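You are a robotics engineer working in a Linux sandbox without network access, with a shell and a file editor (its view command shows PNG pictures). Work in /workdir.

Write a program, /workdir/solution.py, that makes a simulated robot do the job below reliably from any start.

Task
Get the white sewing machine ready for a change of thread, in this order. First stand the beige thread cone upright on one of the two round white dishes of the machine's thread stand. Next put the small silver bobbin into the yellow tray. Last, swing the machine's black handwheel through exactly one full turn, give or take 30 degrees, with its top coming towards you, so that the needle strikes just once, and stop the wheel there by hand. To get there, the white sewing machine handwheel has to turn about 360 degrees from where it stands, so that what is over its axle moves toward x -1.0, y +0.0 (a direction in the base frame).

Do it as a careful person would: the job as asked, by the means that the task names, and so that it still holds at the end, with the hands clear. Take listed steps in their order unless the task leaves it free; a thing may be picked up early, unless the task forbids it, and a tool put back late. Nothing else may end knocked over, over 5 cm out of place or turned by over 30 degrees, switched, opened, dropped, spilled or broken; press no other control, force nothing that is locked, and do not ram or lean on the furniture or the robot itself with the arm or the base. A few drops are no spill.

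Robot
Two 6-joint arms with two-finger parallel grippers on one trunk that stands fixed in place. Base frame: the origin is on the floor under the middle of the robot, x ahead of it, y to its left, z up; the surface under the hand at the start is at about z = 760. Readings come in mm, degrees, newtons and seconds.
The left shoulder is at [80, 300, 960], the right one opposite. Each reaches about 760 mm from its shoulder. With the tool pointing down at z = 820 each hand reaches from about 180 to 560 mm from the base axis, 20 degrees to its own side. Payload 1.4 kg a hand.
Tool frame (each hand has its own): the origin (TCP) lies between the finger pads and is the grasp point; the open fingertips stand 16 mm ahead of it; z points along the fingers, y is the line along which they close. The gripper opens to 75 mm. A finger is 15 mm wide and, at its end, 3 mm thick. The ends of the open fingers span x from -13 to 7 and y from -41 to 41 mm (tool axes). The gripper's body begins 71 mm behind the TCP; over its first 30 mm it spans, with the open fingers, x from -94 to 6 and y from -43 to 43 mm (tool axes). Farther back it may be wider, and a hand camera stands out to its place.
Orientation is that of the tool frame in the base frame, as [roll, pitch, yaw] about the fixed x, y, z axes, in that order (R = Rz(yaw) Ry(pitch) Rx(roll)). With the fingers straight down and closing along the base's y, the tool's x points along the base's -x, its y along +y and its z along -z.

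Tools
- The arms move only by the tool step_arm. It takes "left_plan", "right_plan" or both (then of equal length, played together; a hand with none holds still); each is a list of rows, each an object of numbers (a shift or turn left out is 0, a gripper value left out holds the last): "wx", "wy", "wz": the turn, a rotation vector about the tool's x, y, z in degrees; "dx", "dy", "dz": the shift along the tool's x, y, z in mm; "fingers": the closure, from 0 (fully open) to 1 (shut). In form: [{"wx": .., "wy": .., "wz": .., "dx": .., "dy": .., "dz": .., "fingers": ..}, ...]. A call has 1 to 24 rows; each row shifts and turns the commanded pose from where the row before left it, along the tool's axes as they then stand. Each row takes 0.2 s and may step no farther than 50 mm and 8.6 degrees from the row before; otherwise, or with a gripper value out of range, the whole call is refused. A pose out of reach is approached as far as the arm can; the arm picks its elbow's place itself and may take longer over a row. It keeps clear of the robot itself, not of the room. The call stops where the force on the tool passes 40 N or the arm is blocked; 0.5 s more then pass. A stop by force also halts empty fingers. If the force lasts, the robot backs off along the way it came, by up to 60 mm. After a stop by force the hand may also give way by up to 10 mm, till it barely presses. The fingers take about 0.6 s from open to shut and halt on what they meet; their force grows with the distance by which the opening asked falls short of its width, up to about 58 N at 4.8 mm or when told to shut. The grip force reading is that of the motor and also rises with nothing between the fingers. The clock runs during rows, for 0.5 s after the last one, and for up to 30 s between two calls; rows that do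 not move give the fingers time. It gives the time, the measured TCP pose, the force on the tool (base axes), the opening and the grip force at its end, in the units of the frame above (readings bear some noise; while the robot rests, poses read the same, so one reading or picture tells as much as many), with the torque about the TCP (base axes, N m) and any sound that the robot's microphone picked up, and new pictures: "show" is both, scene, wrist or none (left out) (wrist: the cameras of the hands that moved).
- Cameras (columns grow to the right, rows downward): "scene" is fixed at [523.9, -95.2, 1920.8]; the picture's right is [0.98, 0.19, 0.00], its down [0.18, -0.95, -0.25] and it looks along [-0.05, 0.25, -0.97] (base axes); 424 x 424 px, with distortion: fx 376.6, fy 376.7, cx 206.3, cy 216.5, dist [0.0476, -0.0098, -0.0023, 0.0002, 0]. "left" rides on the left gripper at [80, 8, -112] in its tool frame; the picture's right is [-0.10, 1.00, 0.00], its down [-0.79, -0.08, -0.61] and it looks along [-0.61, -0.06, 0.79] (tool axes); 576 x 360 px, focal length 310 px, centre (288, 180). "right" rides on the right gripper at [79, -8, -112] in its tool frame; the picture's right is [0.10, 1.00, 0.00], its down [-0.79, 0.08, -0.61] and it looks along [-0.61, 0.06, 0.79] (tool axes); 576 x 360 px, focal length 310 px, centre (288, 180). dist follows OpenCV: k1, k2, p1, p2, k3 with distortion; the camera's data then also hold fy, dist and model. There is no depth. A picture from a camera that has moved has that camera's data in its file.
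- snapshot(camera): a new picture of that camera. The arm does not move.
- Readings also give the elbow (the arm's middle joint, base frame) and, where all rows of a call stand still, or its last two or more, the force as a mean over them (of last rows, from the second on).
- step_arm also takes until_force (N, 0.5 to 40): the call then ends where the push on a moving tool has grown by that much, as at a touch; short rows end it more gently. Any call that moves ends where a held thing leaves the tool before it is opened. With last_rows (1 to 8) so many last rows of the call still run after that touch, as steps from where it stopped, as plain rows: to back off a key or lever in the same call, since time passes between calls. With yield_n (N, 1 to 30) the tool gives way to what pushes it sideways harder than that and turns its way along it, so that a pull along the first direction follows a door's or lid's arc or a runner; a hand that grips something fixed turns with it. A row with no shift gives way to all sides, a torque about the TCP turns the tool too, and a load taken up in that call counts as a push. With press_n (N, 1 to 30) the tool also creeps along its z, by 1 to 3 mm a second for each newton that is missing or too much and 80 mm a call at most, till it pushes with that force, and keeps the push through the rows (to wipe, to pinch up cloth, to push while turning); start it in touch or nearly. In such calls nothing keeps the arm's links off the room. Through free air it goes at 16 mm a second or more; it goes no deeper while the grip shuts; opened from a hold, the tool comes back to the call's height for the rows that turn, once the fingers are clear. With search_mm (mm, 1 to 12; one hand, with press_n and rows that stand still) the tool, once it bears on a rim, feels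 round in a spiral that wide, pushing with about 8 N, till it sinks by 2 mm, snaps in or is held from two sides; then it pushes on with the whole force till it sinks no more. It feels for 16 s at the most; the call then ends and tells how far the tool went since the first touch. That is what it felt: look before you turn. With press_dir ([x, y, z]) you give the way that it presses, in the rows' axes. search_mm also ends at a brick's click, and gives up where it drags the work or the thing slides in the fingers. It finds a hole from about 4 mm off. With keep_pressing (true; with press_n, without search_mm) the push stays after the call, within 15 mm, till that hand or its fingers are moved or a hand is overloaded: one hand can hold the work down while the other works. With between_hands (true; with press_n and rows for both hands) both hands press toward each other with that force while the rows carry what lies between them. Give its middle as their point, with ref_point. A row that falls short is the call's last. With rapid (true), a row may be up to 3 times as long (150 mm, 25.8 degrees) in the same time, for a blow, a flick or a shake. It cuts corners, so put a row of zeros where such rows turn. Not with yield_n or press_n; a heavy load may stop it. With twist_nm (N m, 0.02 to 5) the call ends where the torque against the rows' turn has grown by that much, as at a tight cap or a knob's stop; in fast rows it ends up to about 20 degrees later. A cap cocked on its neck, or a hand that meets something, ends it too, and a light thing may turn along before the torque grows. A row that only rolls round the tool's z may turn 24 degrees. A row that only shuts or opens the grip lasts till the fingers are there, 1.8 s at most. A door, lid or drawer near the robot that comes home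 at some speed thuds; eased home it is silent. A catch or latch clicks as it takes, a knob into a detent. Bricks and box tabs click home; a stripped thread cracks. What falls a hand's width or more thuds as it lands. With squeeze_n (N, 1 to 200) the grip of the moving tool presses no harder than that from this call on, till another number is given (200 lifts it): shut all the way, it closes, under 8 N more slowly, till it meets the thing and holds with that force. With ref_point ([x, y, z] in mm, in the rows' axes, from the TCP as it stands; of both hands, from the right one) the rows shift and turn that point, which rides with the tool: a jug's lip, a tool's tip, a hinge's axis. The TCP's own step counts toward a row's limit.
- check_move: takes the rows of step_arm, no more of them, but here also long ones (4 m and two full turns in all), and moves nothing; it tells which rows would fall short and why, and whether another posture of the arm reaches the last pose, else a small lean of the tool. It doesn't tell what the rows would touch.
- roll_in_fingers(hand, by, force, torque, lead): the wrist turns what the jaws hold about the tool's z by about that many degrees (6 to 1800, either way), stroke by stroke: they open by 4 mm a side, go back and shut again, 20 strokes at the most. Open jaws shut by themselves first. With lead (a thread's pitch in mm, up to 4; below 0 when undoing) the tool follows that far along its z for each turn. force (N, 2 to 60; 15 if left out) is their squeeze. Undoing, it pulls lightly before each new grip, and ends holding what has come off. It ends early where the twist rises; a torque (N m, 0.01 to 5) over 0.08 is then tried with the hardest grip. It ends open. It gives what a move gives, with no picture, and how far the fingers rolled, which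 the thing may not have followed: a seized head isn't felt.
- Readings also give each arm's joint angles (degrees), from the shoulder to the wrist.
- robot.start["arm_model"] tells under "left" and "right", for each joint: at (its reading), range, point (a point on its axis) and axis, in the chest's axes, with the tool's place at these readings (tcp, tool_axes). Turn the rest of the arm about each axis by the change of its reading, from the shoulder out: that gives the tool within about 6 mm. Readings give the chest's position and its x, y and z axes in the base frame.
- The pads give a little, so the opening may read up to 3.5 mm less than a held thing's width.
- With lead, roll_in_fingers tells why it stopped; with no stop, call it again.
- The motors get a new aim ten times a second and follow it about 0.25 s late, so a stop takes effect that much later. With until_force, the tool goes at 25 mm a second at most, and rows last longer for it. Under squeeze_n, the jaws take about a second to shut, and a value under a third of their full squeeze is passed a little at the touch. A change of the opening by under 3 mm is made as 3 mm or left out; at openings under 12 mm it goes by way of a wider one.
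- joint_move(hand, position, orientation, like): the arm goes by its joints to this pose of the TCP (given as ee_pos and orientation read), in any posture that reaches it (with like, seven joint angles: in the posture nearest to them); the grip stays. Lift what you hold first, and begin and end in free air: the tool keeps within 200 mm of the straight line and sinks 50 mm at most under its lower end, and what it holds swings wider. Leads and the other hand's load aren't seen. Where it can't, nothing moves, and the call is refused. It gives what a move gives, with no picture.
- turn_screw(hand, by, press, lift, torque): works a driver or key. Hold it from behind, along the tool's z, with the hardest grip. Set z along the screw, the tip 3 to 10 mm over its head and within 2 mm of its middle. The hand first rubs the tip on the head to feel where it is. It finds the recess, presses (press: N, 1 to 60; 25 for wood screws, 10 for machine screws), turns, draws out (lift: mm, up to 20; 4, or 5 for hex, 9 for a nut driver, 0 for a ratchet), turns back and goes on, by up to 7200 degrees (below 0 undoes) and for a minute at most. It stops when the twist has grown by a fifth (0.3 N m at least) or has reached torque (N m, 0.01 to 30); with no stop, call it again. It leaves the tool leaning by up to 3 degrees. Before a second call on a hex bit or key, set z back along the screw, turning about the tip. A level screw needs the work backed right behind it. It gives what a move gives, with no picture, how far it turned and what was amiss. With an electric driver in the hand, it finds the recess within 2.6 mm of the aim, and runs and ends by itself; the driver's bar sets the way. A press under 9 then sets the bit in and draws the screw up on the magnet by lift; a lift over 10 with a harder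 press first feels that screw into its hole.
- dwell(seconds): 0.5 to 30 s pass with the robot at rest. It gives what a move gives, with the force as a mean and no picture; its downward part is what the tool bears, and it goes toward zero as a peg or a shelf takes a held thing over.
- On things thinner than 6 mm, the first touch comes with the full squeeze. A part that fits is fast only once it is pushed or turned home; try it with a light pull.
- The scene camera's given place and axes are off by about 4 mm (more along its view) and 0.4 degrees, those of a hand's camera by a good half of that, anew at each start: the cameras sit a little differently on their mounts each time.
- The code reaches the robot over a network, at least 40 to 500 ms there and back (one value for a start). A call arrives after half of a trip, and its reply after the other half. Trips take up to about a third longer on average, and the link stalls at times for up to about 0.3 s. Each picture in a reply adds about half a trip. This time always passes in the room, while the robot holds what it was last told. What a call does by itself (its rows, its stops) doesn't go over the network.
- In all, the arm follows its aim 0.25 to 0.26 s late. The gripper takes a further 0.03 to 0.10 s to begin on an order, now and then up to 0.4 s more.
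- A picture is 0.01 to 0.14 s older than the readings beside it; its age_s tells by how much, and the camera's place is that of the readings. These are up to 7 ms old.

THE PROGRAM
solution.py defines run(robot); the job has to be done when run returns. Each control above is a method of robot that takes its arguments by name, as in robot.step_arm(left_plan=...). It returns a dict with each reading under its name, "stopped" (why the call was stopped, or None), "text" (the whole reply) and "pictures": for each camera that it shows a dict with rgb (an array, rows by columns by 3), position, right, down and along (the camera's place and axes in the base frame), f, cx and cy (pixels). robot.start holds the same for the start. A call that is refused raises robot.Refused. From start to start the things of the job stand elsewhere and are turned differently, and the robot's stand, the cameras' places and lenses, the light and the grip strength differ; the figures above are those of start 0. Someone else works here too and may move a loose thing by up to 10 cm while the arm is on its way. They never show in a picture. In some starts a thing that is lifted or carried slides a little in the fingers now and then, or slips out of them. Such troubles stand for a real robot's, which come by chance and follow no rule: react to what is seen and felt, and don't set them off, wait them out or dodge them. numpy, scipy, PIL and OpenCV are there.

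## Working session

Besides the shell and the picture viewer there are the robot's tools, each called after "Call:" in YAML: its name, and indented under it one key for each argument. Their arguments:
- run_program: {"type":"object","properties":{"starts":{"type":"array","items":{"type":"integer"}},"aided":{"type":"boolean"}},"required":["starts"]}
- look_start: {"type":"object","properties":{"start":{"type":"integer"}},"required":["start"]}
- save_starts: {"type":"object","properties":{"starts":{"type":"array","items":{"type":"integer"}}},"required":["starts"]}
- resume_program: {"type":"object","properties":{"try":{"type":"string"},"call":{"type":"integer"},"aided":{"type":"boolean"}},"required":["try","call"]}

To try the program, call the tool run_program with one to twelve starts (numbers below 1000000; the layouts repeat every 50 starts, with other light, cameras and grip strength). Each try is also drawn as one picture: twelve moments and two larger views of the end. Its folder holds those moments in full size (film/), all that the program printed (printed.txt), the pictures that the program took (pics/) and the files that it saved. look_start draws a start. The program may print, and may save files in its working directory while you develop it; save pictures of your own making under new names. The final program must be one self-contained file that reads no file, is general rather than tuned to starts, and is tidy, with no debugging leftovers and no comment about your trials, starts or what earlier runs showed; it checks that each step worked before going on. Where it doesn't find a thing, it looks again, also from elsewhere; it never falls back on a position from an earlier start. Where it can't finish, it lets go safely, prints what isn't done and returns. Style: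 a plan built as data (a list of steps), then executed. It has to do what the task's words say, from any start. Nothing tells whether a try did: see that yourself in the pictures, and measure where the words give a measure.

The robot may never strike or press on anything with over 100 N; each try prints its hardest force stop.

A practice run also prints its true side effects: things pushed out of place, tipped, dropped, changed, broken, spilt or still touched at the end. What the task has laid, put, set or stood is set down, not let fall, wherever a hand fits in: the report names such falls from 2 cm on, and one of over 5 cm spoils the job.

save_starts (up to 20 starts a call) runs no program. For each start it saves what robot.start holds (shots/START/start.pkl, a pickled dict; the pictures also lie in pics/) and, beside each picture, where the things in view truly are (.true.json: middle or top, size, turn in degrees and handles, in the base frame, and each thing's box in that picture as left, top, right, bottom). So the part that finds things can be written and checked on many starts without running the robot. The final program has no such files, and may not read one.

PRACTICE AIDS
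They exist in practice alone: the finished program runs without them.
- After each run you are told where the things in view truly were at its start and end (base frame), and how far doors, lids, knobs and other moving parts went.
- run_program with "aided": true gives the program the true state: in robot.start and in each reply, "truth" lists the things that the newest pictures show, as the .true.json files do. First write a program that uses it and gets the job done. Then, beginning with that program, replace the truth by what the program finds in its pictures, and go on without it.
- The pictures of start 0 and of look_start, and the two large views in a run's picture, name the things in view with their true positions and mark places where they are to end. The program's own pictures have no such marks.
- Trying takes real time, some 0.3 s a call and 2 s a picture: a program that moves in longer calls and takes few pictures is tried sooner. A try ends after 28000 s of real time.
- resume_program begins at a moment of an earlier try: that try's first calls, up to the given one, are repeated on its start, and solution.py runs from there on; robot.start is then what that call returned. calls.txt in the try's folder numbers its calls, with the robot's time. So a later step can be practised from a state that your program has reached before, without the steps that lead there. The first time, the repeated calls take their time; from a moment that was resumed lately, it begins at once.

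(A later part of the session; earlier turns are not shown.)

View /workdir/dev/m0.png

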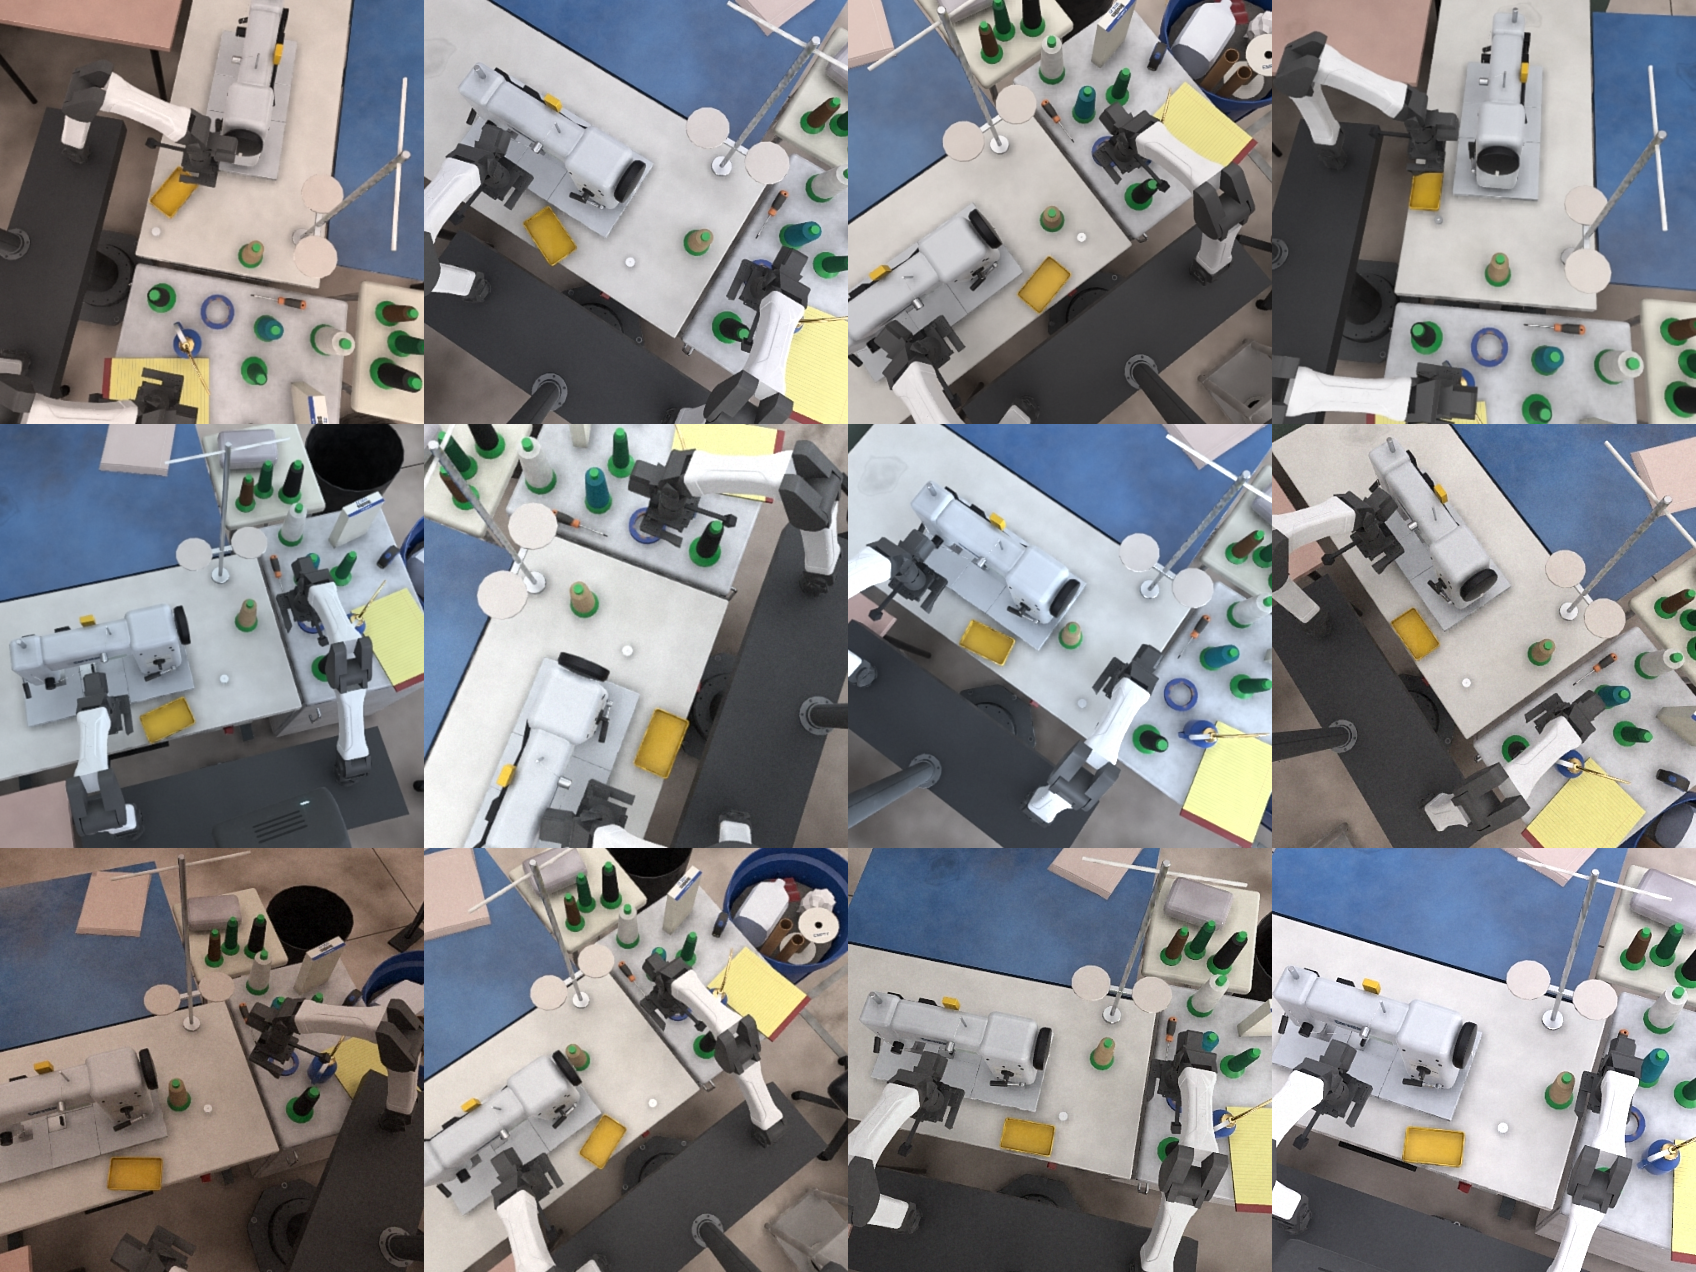

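View /workdir/dev/m12.png

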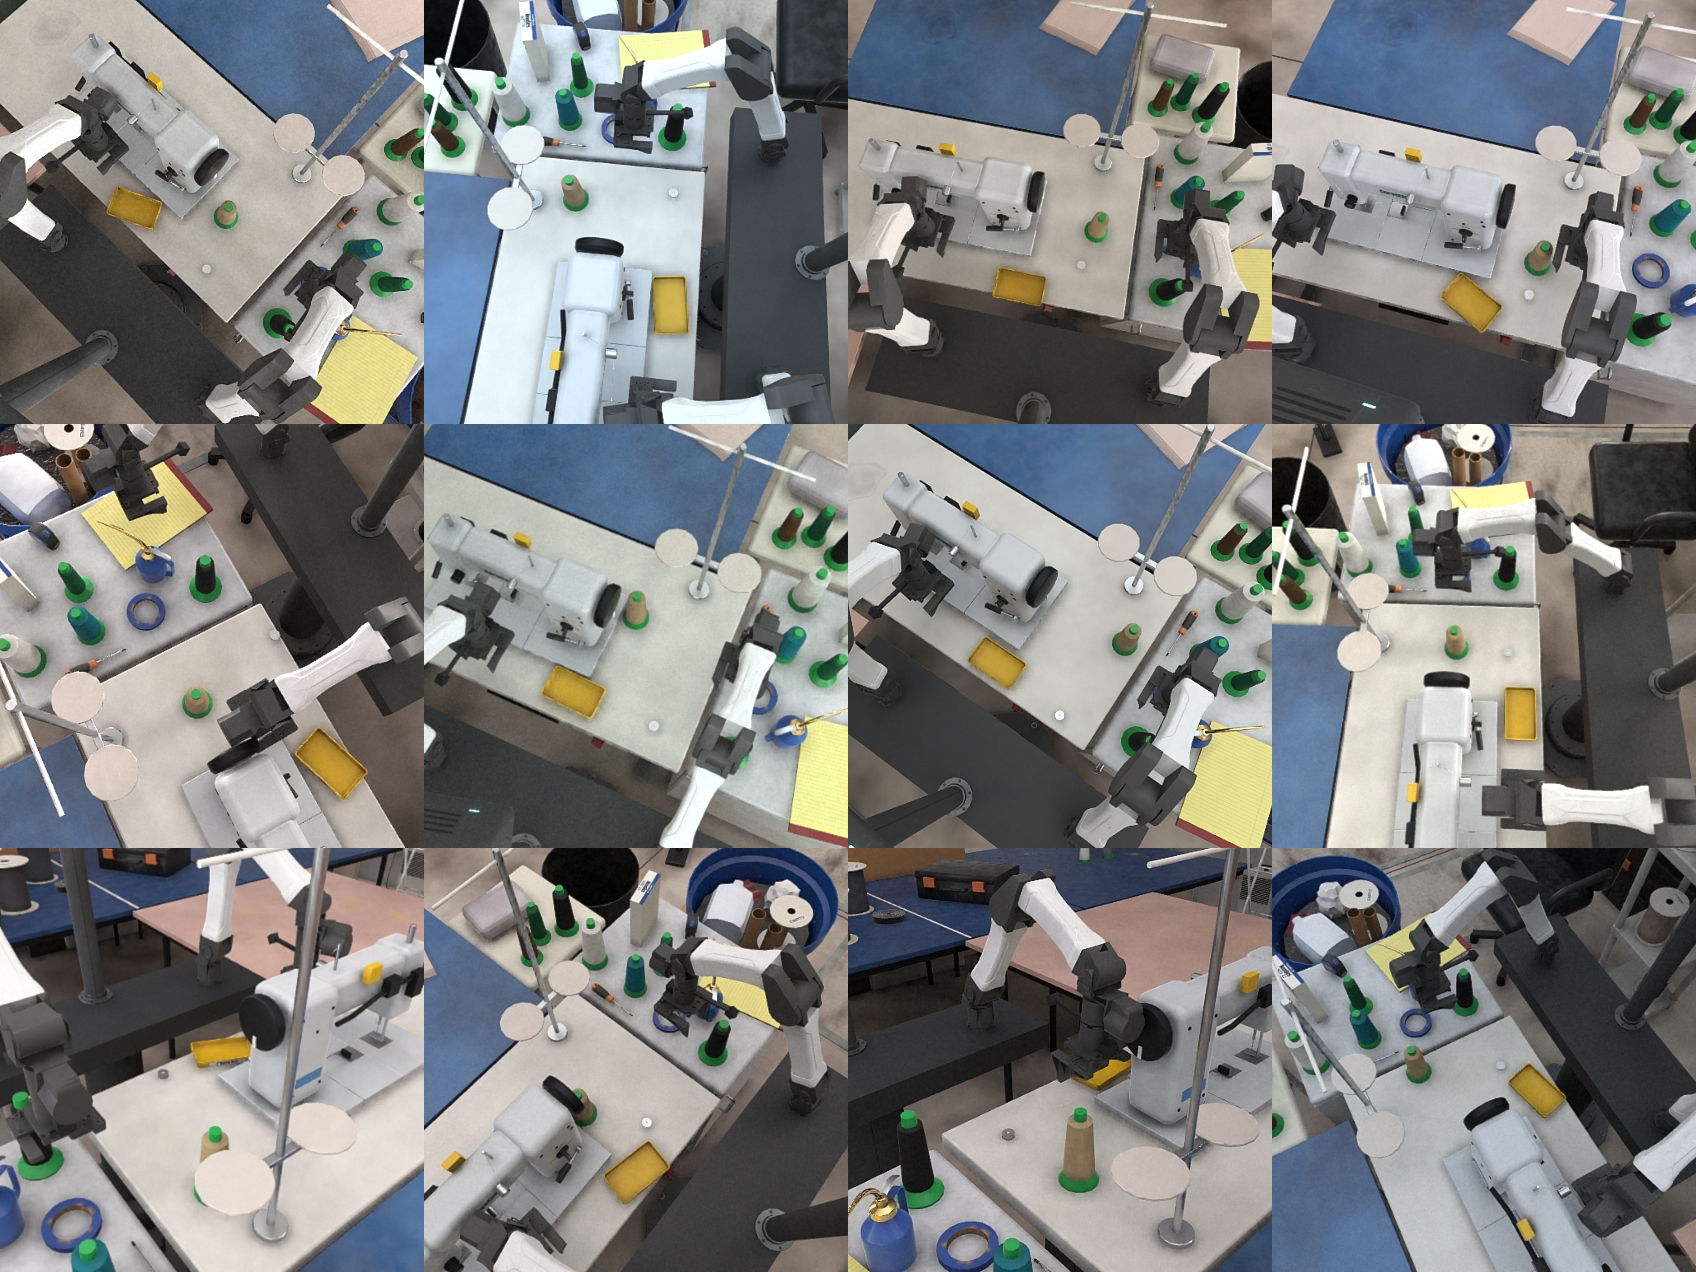

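View /workdir/dev/m24.png

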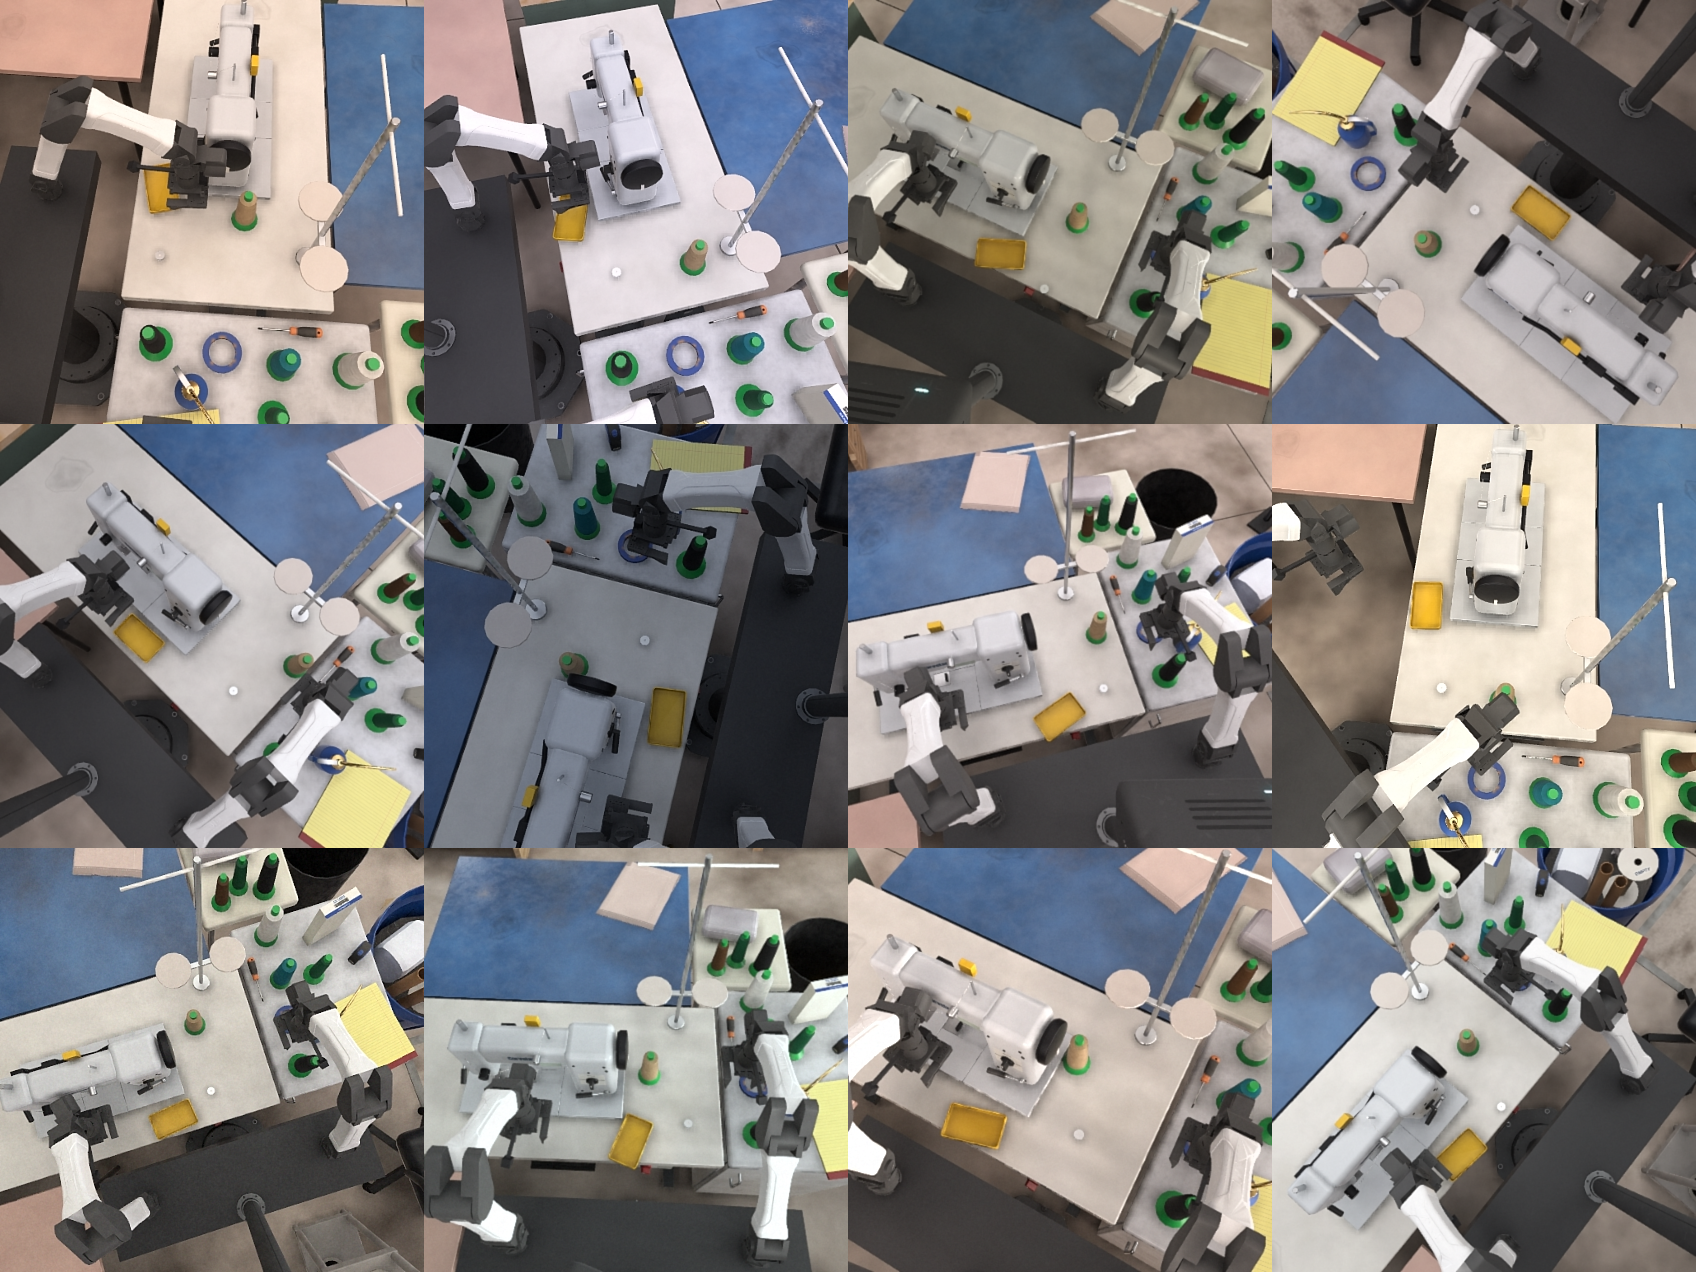

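View /workdir/dev/m36.png

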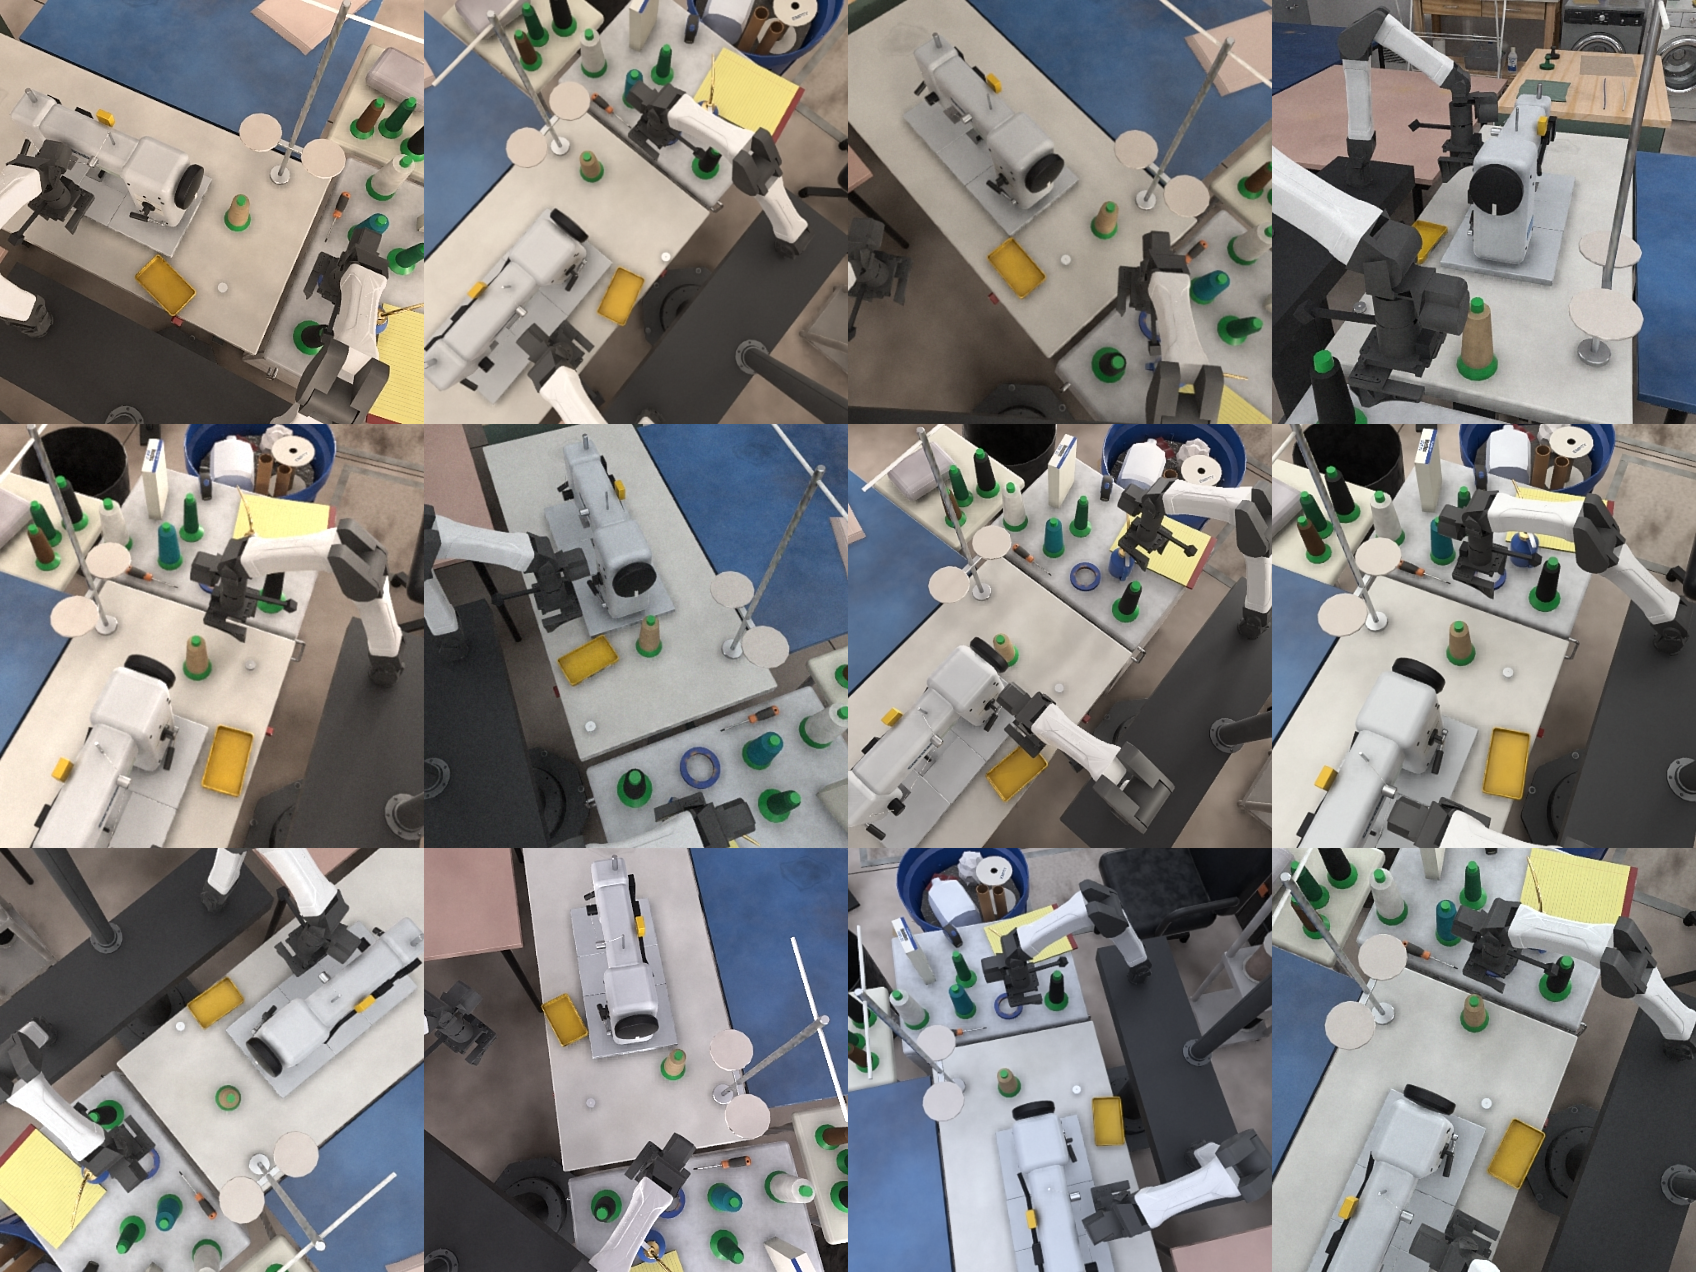

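Call:
look_start:
  start: 49

```text
time: 0.0
left_ee_pos: [398.7, 299.4, 884.7]
left_orientation: [179.7, 0.4, 179.5]
left_ft_force: [-0.1, -0.6, 0.1]
left_ft_torque: [0.01, -0.02, 0.01]
left_opening: 75.0
left_grasp_force: 0.1
left_joint angles: [0.3, 26.8, 0.0, 93.2, 59.7, 90.3, -0.2]
left_elbow: [199.0, 299.0, 1196.0]
right_ee_pos: [187.8, -627.1, 883.8]
right_orientation: [-179.7, -0.6, 179.8]
right_ft_force: [0.3, -0.6, -0.2]
right_ft_torque: [0.0, 0.04, 0.03]
right_opening: 75.0
right_grasp_force: 0.1
right_joint angles: [-62.0, 24.5, 0.0, 97.0, 58.5, 90.7, -61.8]
right_elbow: [121.0, -414.0, 1200.0]
chest position: [0.3, 0.1, 960.0]
chest axes: [[1.0, 0.0, 0.0], [0.0, 1.0, 0.0], [0.0, 0.0, 1.0]]
pictures: runs/004_start49/pics/000_scene.png, runs/004_start49/pics/000_right.png, runs/004_start49/pics/000_left.png
```

```bash
cd /workdir; python3 - <<'E'
from PIL import Image
im=Image.new('RGB',(848*2,848*2))
for i,s in enumerate([49,22,39,48]):
    im.paste(Image.open(f'/workdir/shots/{s}/pics/000_scene.png').resize((848,848),Image.BICUBIC),(848*(i%2),848*(i//2)))
im.save('/workdir/dev/a.png')
E
python3 - <<'E'
import json,pickle,numpy as np
# all things in machine frame
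allt={}
for s in range(50):
    t=[]
    for c in ['scene','left','right']:
        t+=json.load(open(f'/workdir/shots/{s}/pics/000_{c}.true.json'))['things']
    w=[x for x in t if x['name'].endswith('handwheel')][0]
    ax=np.array(w['axis']); ax/=np.linalg.norm(ax)
    Y=-ax; X=np.array([Y[1],-Y[0],0]); c=np.array(w['centre'])
    loc=lambda p:np.round([ (np.array(p)-c)@X,(np.array(p)-c)@Y,p[2]]).astype(int).tolist()
    d=pickle.load(open(f'/workdir/shots/{s}/start.pkl','rb'))
    cone=t[0]; b=[x for x in t if x['name']=='bobbin'][0]; tr=[x for x in t if x['name'] in('parts tray','finished tray')]
    print(s,round(np.degrees(np.arctan2(X[1],X[0]))),'base',loc([0,0,0])[:2],'cone',loc(cone['centre'])[:2],'bob',loc(b['centre'])[:2],'tray',loc(tr[0].get('top',tr[0].get('centre')))[:2] if tr else None,'L',loc(d['left_ee_pos']),'R',loc(d['right_ee_pos']),d['right_ee_pos'], d['pictures']['scene']['f'])
    for x in t:
        p=x.get('centre',x.get('top'))
        if x is not cone: allt.setdefault(x['name'],set()).add((tuple(int(round(v/5)*5) for v in loc(p)),tuple(x.get('size',[]))))
for k,v in allt.items():
    if k in('bobbin','parts tray','finished tray'): continue
    if k=='thread cone': v=[a for a in v if a[0][2]!=855]
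    print(k,v)
E
```

```text
0 0 base [-535, -351] cone [85, -252] bob [-210, -231] tray [-179, -97] L [-142, -51, 890] R [-137, -652, 884] [397.7, -300.7, 884.4] 376.6
1 0 base [-485, -101] cone [-1, -226] bob [-149, -96] tray [-208, 136] L [-196, 276, 893] R [-88, -401, 885] [397.0, -300.3, 884.8] 408.9
2 0 base [-485, -101] cone [-55, -161] bob [-150, -200] tray [-195, -28] L [-192, 277, 884] R [-88, -402, 884] [396.8, -300.5, 883.5] 383.0
3 0 base [-535, -251] cone [24, -234] bob [-162, -87] tray [-210, 16] L [-232, 49, 889] R [-138, -554, 884] [396.5, -302.8, 884.2] 402.0
4 0 base [-535, -51] cone [52, -215] bob [-121, -98] tray [-206, 100] L [-232, 249, 892] R [-39, -353, 876] [496.3, -301.7, 876.2] 480.6
5 0 base [-485, -101] cone [89, -167] bob [-60, -92] tray [-220, 91] L [-194, 276, 891] R [-88, -404, 884] [397.5, -302.5, 884.2] 455.9
6 0 base [-535, 49] cone [-37, -57] bob [-182, -201] tray [-200, 141] L [-229, 350, 885] R [-137, -252, 885] [398.1, -300.8, 884.6] 387.7
7 0 base [-485, -101] cone [74, -228] bob [-164, -172] tray [-208, 45] L [-193, 276, 884] R [-87, -402, 883] [397.6, -300.5, 883.4] 367.3
8 -45 base [-535, -450] cone [-25, -61] bob [-79, -140] tray [-209, 114] L [-470, 40, 892] R [-42, -382, 885] [397.3, -300.2, 885.0] 366.8
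9 0 base [-535, -51] cone [60, -43] bob [-202, -154] tray [-204, 46] L [-229, 249, 884] R [-37, -352, 874] [498.0, -300.5, 873.8] 353.6
10 0 base [-535, -51] cone [80, -166] bob [-124, -85] tray [-205, 4] L [-228, 248, 884] R [-39, -350, 874] [496.1, -298.9, 873.8] 380.8
11 0 base [-535, -51] cone [27, -247] bob [-104, -134] tray [-206, 17] L [-233, 247, 891] R [-38, -350, 872] [497.2, -298.8, 871.7] 577.9
12 0 base [-485, -101] cone [-30, -94] bob [-186, -161] tray [-204, 125] L [-192, 277, 885] R [-87, -404, 884] [398.3, -302.7, 884.4] 379.1
13 0 base [-485, -51] cone [108, -188] bob [-170, -232] tray [-185, 85] L [-192, 327, 886] R [-88, -349, 885] [397.3, -298.1, 885.0] 424.7
14 0 base [-485, -101] cone [-8, -188] bob [-126, -160] tray [-227, 11] L [-190, 278, 885] R [-87, -402, 884] [398.1, -300.9, 884.2] 366.2
15 0 base [-485, 99] cone [-48, -118] bob [-144, -113] tray [-204, 34] L [-193, 475, 886] R [-87, -202, 886] [398.4, -301.1, 885.9] 431.9
16 0 base [-535, -351] cone [7, -154] bob [-245, -216] tray [-205, 116] L [-137, -50, 885] R [-137, -649, 884] [397.8, -297.8, 884.3] 487.9
17 0 base [-535, -51] cone [83, -42] bob [-178, -208] tray [-182, 21] L [-228, 251, 884] R [-37, -354, 875] [497.9, -303.0, 875.2] 554.6
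18 0 base [-485, -101] cone [63, -244] bob [-217, -203] tray [-195, 29] L [-192, 277, 885] R [-86, -404, 884] [398.9, -302.8, 884.5] 397.5
19 0 base [-535, -51] cone [-4, -166] bob [-161, -153] tray [-195, 29] L [-228, 249, 885] R [-37, -355, 874] [497.8, -303.9, 874.1] 390.2
20 0 base [-485, -101] cone [114, -199] bob [-221, -93] tray [-202, 74] L [-193, 277, 884] R [-88, -401, 883] [397.3, -300.3, 883.3] 473.1
21 0 base [-485, -101] cone [6, -38] bob [-144, -126] tray [-206, -9] L [-193, 277, 887] R [-85, -399, 886] [399.9, -298.4, 886.1] 425.7
22 0 base [-535, -351] cone [27, -195] bob [-158, -215] tray [-205, 106] L [-138, -53, 883] R [-138, -654, 884] [397.4, -302.6, 884.5] 577.9
23 0 base [-485, -101] cone [78, -268] bob [-143, -168] tray [-196, -52] L [-193, 277, 884] R [-89, -403, 884] [396.2, -302.4, 884.1] 397.7
24 0 base [-535, -351] cone [58, -65] bob [-168, -193] tray [-186, 13] L [-138, -50, 885] R [-138, -649, 884] [397.5, -297.9, 884.4] 441.0
25 0 base [-535, -251] cone [109, -194] bob [-112, -171] tray [-207, 30] L [-230, 48, 887] R [-139, -549, 884] [396.4, -298.1, 884.0] 401.4
26 0 base [-485, -101] cone [-12, -135] bob [-247, -132] tray [-208, 36] L [-190, 275, 884] R [-88, -402, 884] [396.6, -300.6, 883.7] 372.1
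27 0 base [-535, 49] cone [67, -164] bob [-88, -121] tray [-195, 29] L [-228, 347, 886] R [-141, -251, 884] [394.2, -299.8, 884.1] 429.2
28 0 base [-535, -51] cone [90, -275] bob [-104, -187] tray [-193, 147] L [-229, 250, 884] R [-39, -354, 875] [496.4, -302.8, 875.3] 362.4
29 0 base [-485, -101] cone [82, -46] bob [-84, -166] tray [-193, 19] L [-192, 274, 887] R [-86, -400, 886] [399.4, -298.9, 886.3] 423.3
30 0 base [-485, -101] cone [42, -235] bob [-154, -201] tray [-208, -39] L [-196, 276, 891] R [-88, -404, 884] [397.0, -303.0, 884.1] 341.7
31 -45 base [-535, -450] cone [42, -228] bob [-129, -206] tray [-204, 40] L [-466, 42, 886] R [-40, -383, 885] [398.1, -302.6, 884.7] 402.3
32 0 base [-485, -101] cone [92, -105] bob [-147, -91] tray [-201, 60] L [-192, 278, 885] R [-86, -402, 884] [398.8, -301.0, 884.2] 331.4
33 0 base [-535, -51] cone [26, -82] bob [-136, -206] tray [-197, -32] L [-228, 250, 885] R [-38, -348, 875] [497.5, -297.1, 875.0] 360.7
34 0 base [-485, -101] cone [69, -39] bob [-108, -137] tray [-215, 109] L [-193, 275, 884] R [-88, -401, 884] [397.0, -300.2, 884.1] 440.3
35 0 base [-535, -51] cone [-12, -135] bob [-223, -50] tray [-220, 145] L [-228, 249, 884] R [-39, -348, 874] [496.0, -296.8, 874.3] 358.5
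36 0 base [-485, -101] cone [54, -116] bob [-142, -162] tray [-203, -22] L [-193, 277, 886] R [-86, -400, 886] [399.2, -299.0, 885.5] 417.8
37 0 base [-535, -51] cone [105, -176] bob [-239, -117] tray [-210, 56] L [-229, 249, 885] R [-36, -348, 879] [498.8, -297.0, 878.6] 390.4
38 -45 base [-535, -450] cone [88, -148] bob [-59, -151] tray [-173, -79] L [-465, 40, 886] R [-39, -382, 885] [399.4, -302.9, 884.7] 431.4
39 0 base [-485, -101] cone [28, -249] bob [-243, -177] tray [-209, 73] L [-196, 275, 886] R [-87, -401, 885] [397.8, -299.8, 884.9] 477.1
40 0 base [-535, 49] cone [-43, -145] bob [-169, -196] tray [-199, 54] L [-227, 352, 885] R [-137, -248, 884] [397.6, -297.5, 884.3] 483.8
41 0 base [-535, -251] cone [17, -77] bob [-209, -244] tray [-158, -65] L [-232, 49, 885] R [-138, -552, 884] [397.2, -301.1, 884.0] 422.1
42 0 base [-535, -251] cone [33, -64] bob [-155, -85] tray [-208, 163] L [-230, 51, 887] R [-137, -549, 884] [398.3, -297.6, 884.3] 399.7
43 0 base [-535, -51] cone [-10, -174] bob [-142, -164] tray [-217, 45] L [-227, 249, 885] R [-38, -348, 875] [497.5, -296.6, 875.0] 472.5
44 0 base [-485, -101] cone [29, -120] bob [-222, -95] tray [-209, 29] L [-192, 278, 884] R [-89, -404, 884] [395.8, -302.8, 884.3] 394.4
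45 -45 base [-535, -450] cone [102, -68] bob [-156, -132] tray [-197, 135] L [-467, 43, 886] R [-41, -381, 885] [398.4, -300.9, 885.3] 387.2
46 0 base [-485, -101] cone [63, -139] bob [-147, -81] tray [-219, 38] L [-193, 277, 885] R [-86, -402, 884] [398.8, -300.6, 884.1] 360.5
47 0 base [-535, -51] cone [7, -252] bob [-106, -59] tray [-219, 26] L [-227, 252, 884] R [-38, -354, 876] [497.4, -302.9, 875.7] 465.8
48 0 base [-485, -101] cone [53, -170] bob [-157, -199] tray [-147, -75] L [-192, 277, 885] R [-91, -402, 883] [393.8, -300.8, 883.4] 403.1
49 -90 base [-535, -551] cone [10, -44] bob [-141, -138] tray [-185, 2] L [-834, -152, 885] R [92, -363, 884] [187.8, -627.1, 883.8] 521.9
white sewing machine thread stand {((230, -170, 965), (280.0, 110.0))}
white sewing machine handwheel {((0, 0, 1005), ())}
notepad {((-115, -690, 765), (210.0, 297.0, 8.0))}
white sewing machine stitch dial {((-70, 85, 930), ())}
white sewing machine reverse lever {((-80, 95, 855), ()), ((-80, 100, 855), ())}
oil can {((-35, -550, 855), (186.0, 78.0, 186.0))}
thread cone [((525, -340, 795), (76.0, 72.0, 147.0)), ((-145, -250, 800), (87.0, 83.0, 169.0)), ((335, -450, 845), (87.0, 83.0, 169.0)), ((165, -450, 835), (76.0, 72.0, 147.0)), ((-155, -420, 845), (87.0, 83.0, 169.0)), ((145, -570, 835), (76.0, 72.0, 147.0))]
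seam tape roll {((15, -430, 765), (100.0, 100.0, 13.0))}
tape measure {((165, -740, 795), (72.0, 32.0, 67.0))}
cardboard core {((25, -930, 660), (48.0, 48.0, 240.0))}
white sewing machine bobbin cover {((0, 300, 800), ())}
white sewing machine foot lifter {((-40, 465, 910), ())}
cross screwdriver {((185, -365, 770), (163.0, 27.0, 25.0))}
white sewing machine table power switch {((-260, -80, 685), ())}
white sewing machine presser foot {((10, 410, 830), ())}
needle box {((285, -640, 855), (130.0, 40.0, 190.0))}
```

View /workdir/dev/a.png

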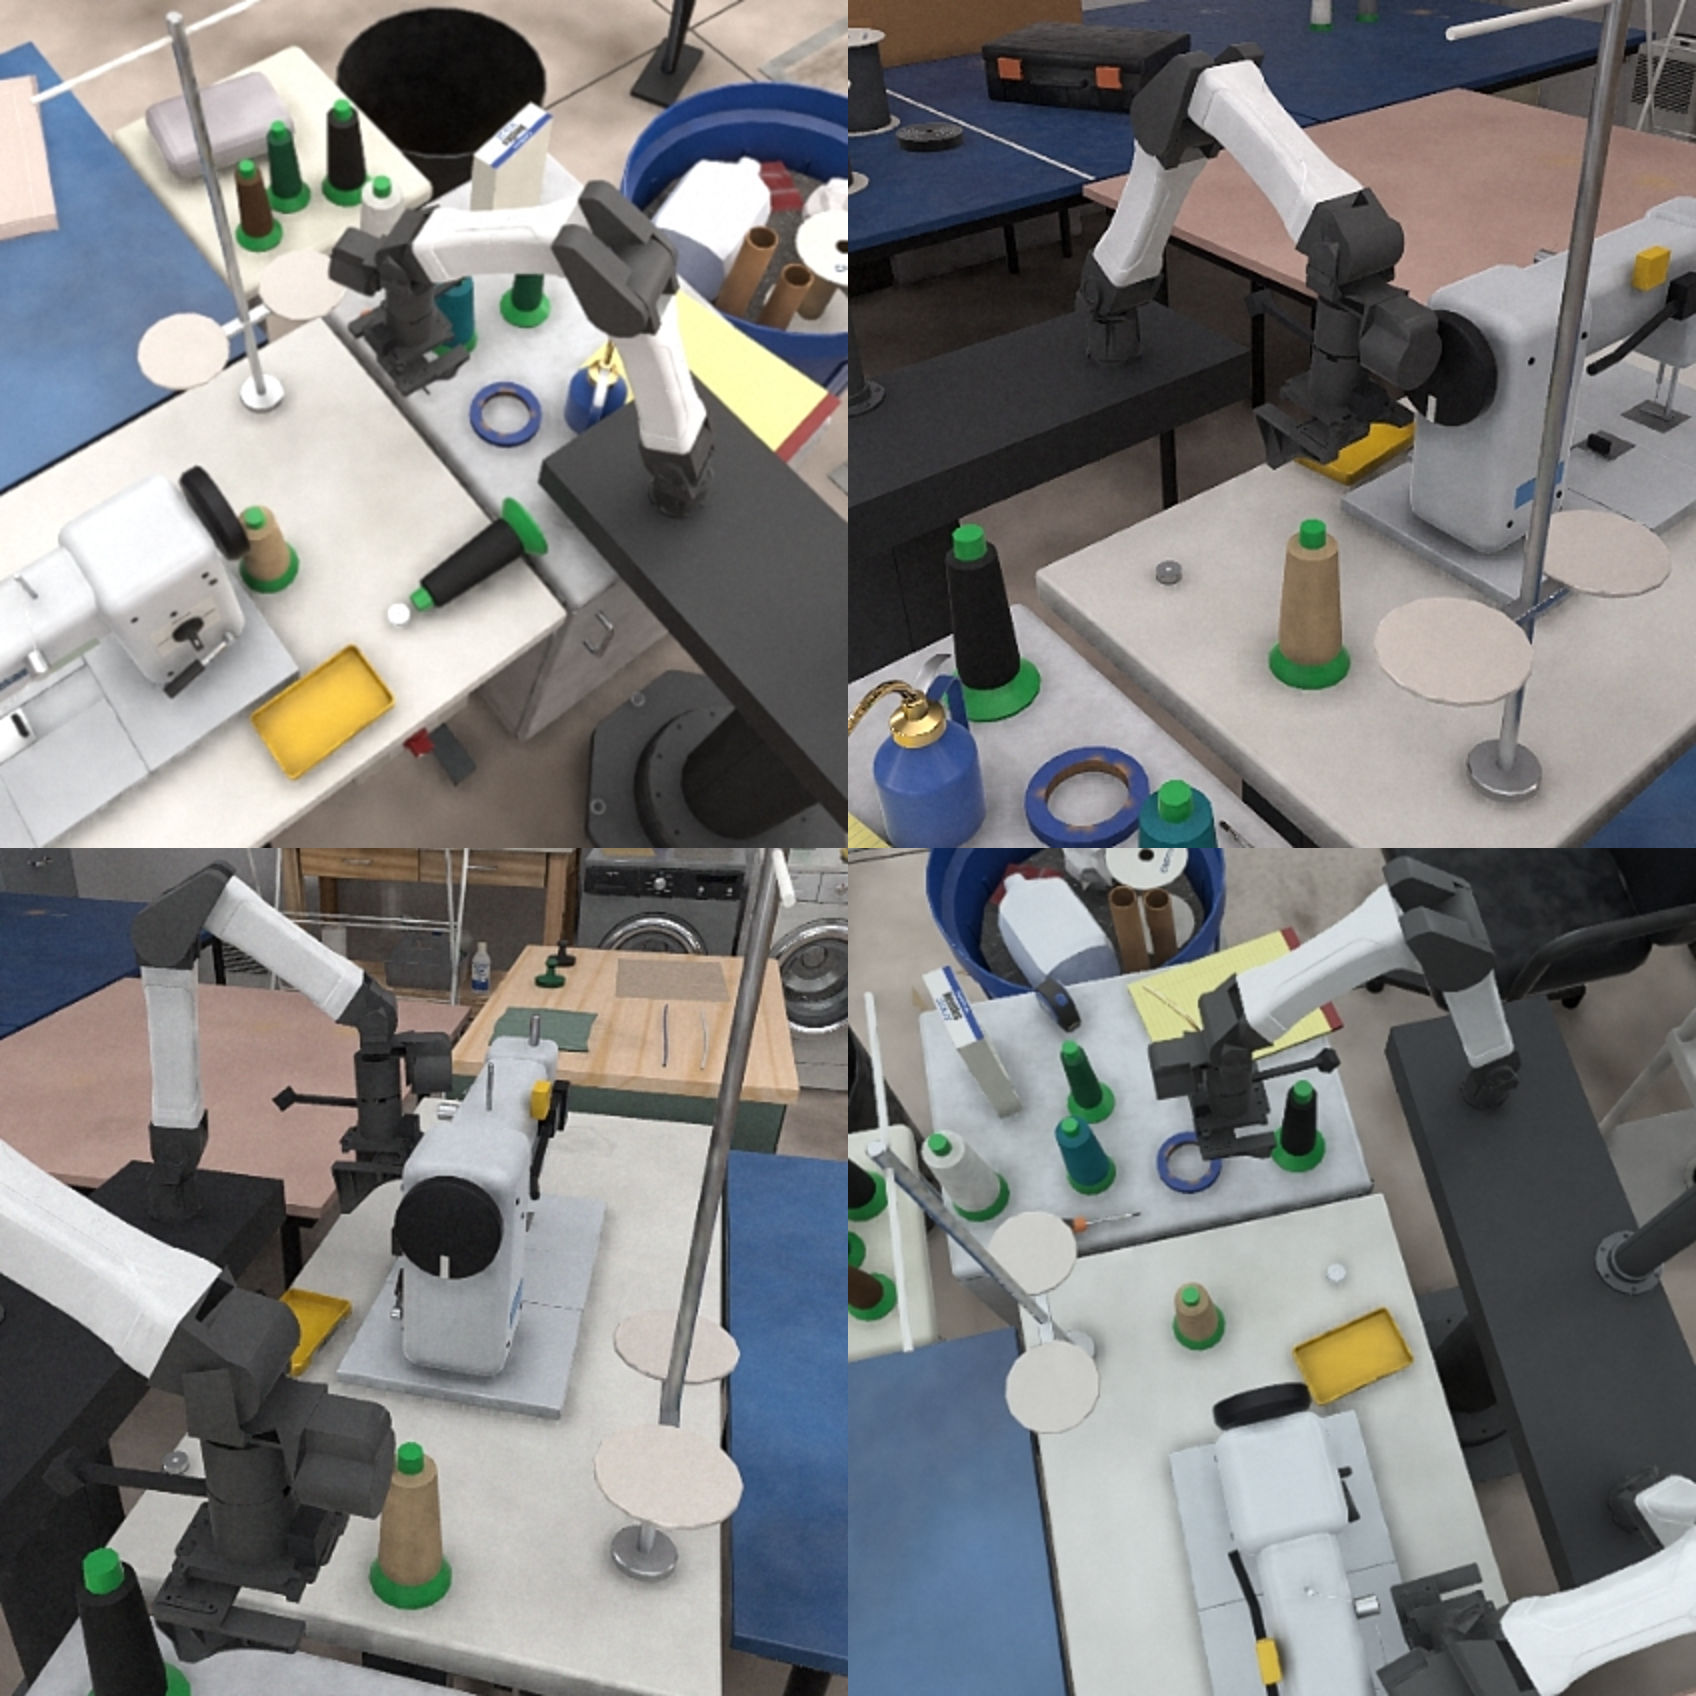

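```bash
cd /workdir; cat > dev/kin.py <<'E'
import numpy as np
from scipy.spatial.transform import Rotation as Rot
def rot(axis,deg):
    return Rot.from_rotvec(np.radians(deg)*np.asarray(axis,float)/max(np.linalg.norm(axis),1e-9)).as_matrix()
class Arm:
    def __init__(s,m,chest):
        idx=[0,1,3,4,5,6]
        s.at=np.array(m['at'])[idx]; s.rng=np.array(m['range'])[idx]
        s.pt=np.array(m['point'])[idx]+chest; s.ax=np.array(m['axis'])[idx]
        s.ax/=np.linalg.norm(s.ax,axis=1)[:,None]
        s.tcp=np.array(m['tcp'])+chest; s.R0=np.array(m['tool_axes']).T
    def fk(s,q,full=False):
        R=np.eye(3);t=np.zeros(3);P=[];A=[]
        for i in range(6):
            P.append(R@s.pt[i]+t);A.append(R@s.ax[i])
            Ri=rot(s.ax[i],q[i]-s.at[i])
            t=t+R@(s.pt[i]-Ri@s.pt[i]);R=R@Ri
        p=R@s.tcp+t;Rt=R@s.R0
        return (p,Rt,np.array(P),np.array(A)) if full else (p,Rt)
E
python3 - <<'E'
import sys;sys.path.insert(0,'/workdir/dev')
from kin import *
import pickle
np.set_printoptions(precision=2,suppress=True,linewidth=150)
for s in [0,1,49]:
  d=pickle.load(open(f'/workdir/shots/{s}/start.pkl','rb'))
  for h in ['left','right']:
    a=Arm(d['arm_model'][h],np.array(d['chest position']))
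    p,R,P,A=a.fk([0,0,90,0,90,0],True)
    print(s,h,p,R.round(3).tolist());print(P.tolist().__repr__()[:0],P.round(1).tolist(),A.round(2).tolist())
E
```

```text
0 left [ 565.31  299.86 1239.8 ] [[0.0, 0.0, 1.0], [0.0, 1.0, -0.0], [-1.0, 0.0, 0.0]]
 [[60.0, 299.8, 918.9], [80.0, 299.8, 959.8], [80.0, 299.8, 1223.8], [325.1, 299.8, 1283.8], [399.0, 299.8, 1323.3], [434.4, 299.8, 1283.8]] [[0.0, 0.0, -1.0], [-0.0, 1.0, 0.0], [-0.0, 1.0, -0.0], [-0.0, 1.0, 0.0], [-0.0, 0.0, 1.0], [-1.0, 0.0, -0.0]]
0 right [ 565.28 -300.2  1239.77] [[0.0, 0.0, 1.0], [-0.0, 1.0, -0.0], [-1.0, 0.0, 0.0]]
 [[60.0, -300.2, 918.9], [80.0, -300.2, 959.8], [80.0, -300.2, 1223.8], [325.0, -300.2, 1283.8], [399.0, -300.2, 1323.3], [434.3, -300.2, 1283.8]] [[0.0, 0.0, 1.0], [0.0, 1.0, 0.0], [0.0, 1.0, 0.0], [0.0, 1.0, 0.0], [0.0, -0.0, -1.0], [1.0, -0.0, 0.0]]
1 left [ 565.29  300.08 1240.01] [[0.0, -0.0, 1.0], [0.0, 1.0, 0.0], [-1.0, 0.0, 0.0]]
 [[60.0, 300.0, 919.1], [80.0, 300.0, 960.0], [80.0, 299.9, 1224.0], [325.0, 300.0, 1284.0], [399.0, 300.0, 1323.4], [434.2, 300.0, 1283.9]] [[0.0, 0.0, -1.0], [-0.0, 1.0, 0.0], [-0.0, 1.0, -0.0], [-0.0, 1.0, 0.0], [0.0, 0.0, 1.0], [-1.0, -0.0, -0.0]]
1 right [ 565.29 -300.03 1240.02] [[0.0, -0.0, 1.0], [0.0, 1.0, 0.0], [-1.0, 0.0, 0.0]]
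 [[60.0, -300.0, 919.1], [80.0, -300.0, 960.0], [80.0, -299.9, 1224.0], [325.0, -300.0, 1284.0], [399.0, -300.0, 1323.5], [434.3, -300.0, 1284.0]] [[0.0, 0.0, 1.0], [-0.0, 1.0, 0.0], [-0.0, 1.0, 0.0], [-0.0, 1.0, -0.0], [0.0, 0.0, -1.0], [1.0, 0.0, 0.0]]
49 left [ 565.56  300.13 1240.  ] [[-0.0, -0.0, 1.0], [0.0, 1.0, 0.0], [-1.0, 0.0, 0.0]]
 [[60.3, 300.1, 919.1], [80.3, 300.1, 960.0], [80.3, 300.1, 1224.0], [325.3, 300.1, 1284.0], [399.3, 300.2, 1323.5], [434.6, 300.2, 1283.9]] [[0.0, 0.0, -1.0], [-0.0, 1.0, 0.0], [-0.0, 1.0, 0.0], [-0.0, 1.0, 0.0], [-0.0, -0.0, 1.0], [-1.0, -0.0, -0.0]]
49 right [ 565.66 -299.87 1240.02] [[-0.0, -0.0, 1.0], [-0.0, 1.0, 0.0], [-1.0, -0.0, -0.0]]
 [[60.3, -299.9, 919.1], [80.3, -299.9, 960.0], [80.3, -299.8, 1224.0], [325.3, -299.9, 1284.0], [399.4, -299.9, 1323.5], [434.6, -299.9, 1284.0]] [[0.0, 0.0, 1.0], [-0.0, 1.0, 0.0], [-0.0, 1.0, 0.0], [-0.0, 1.0, 0.0], [-0.0, -0.0, -1.0], [1.0, 0.0, -0.0]]
```

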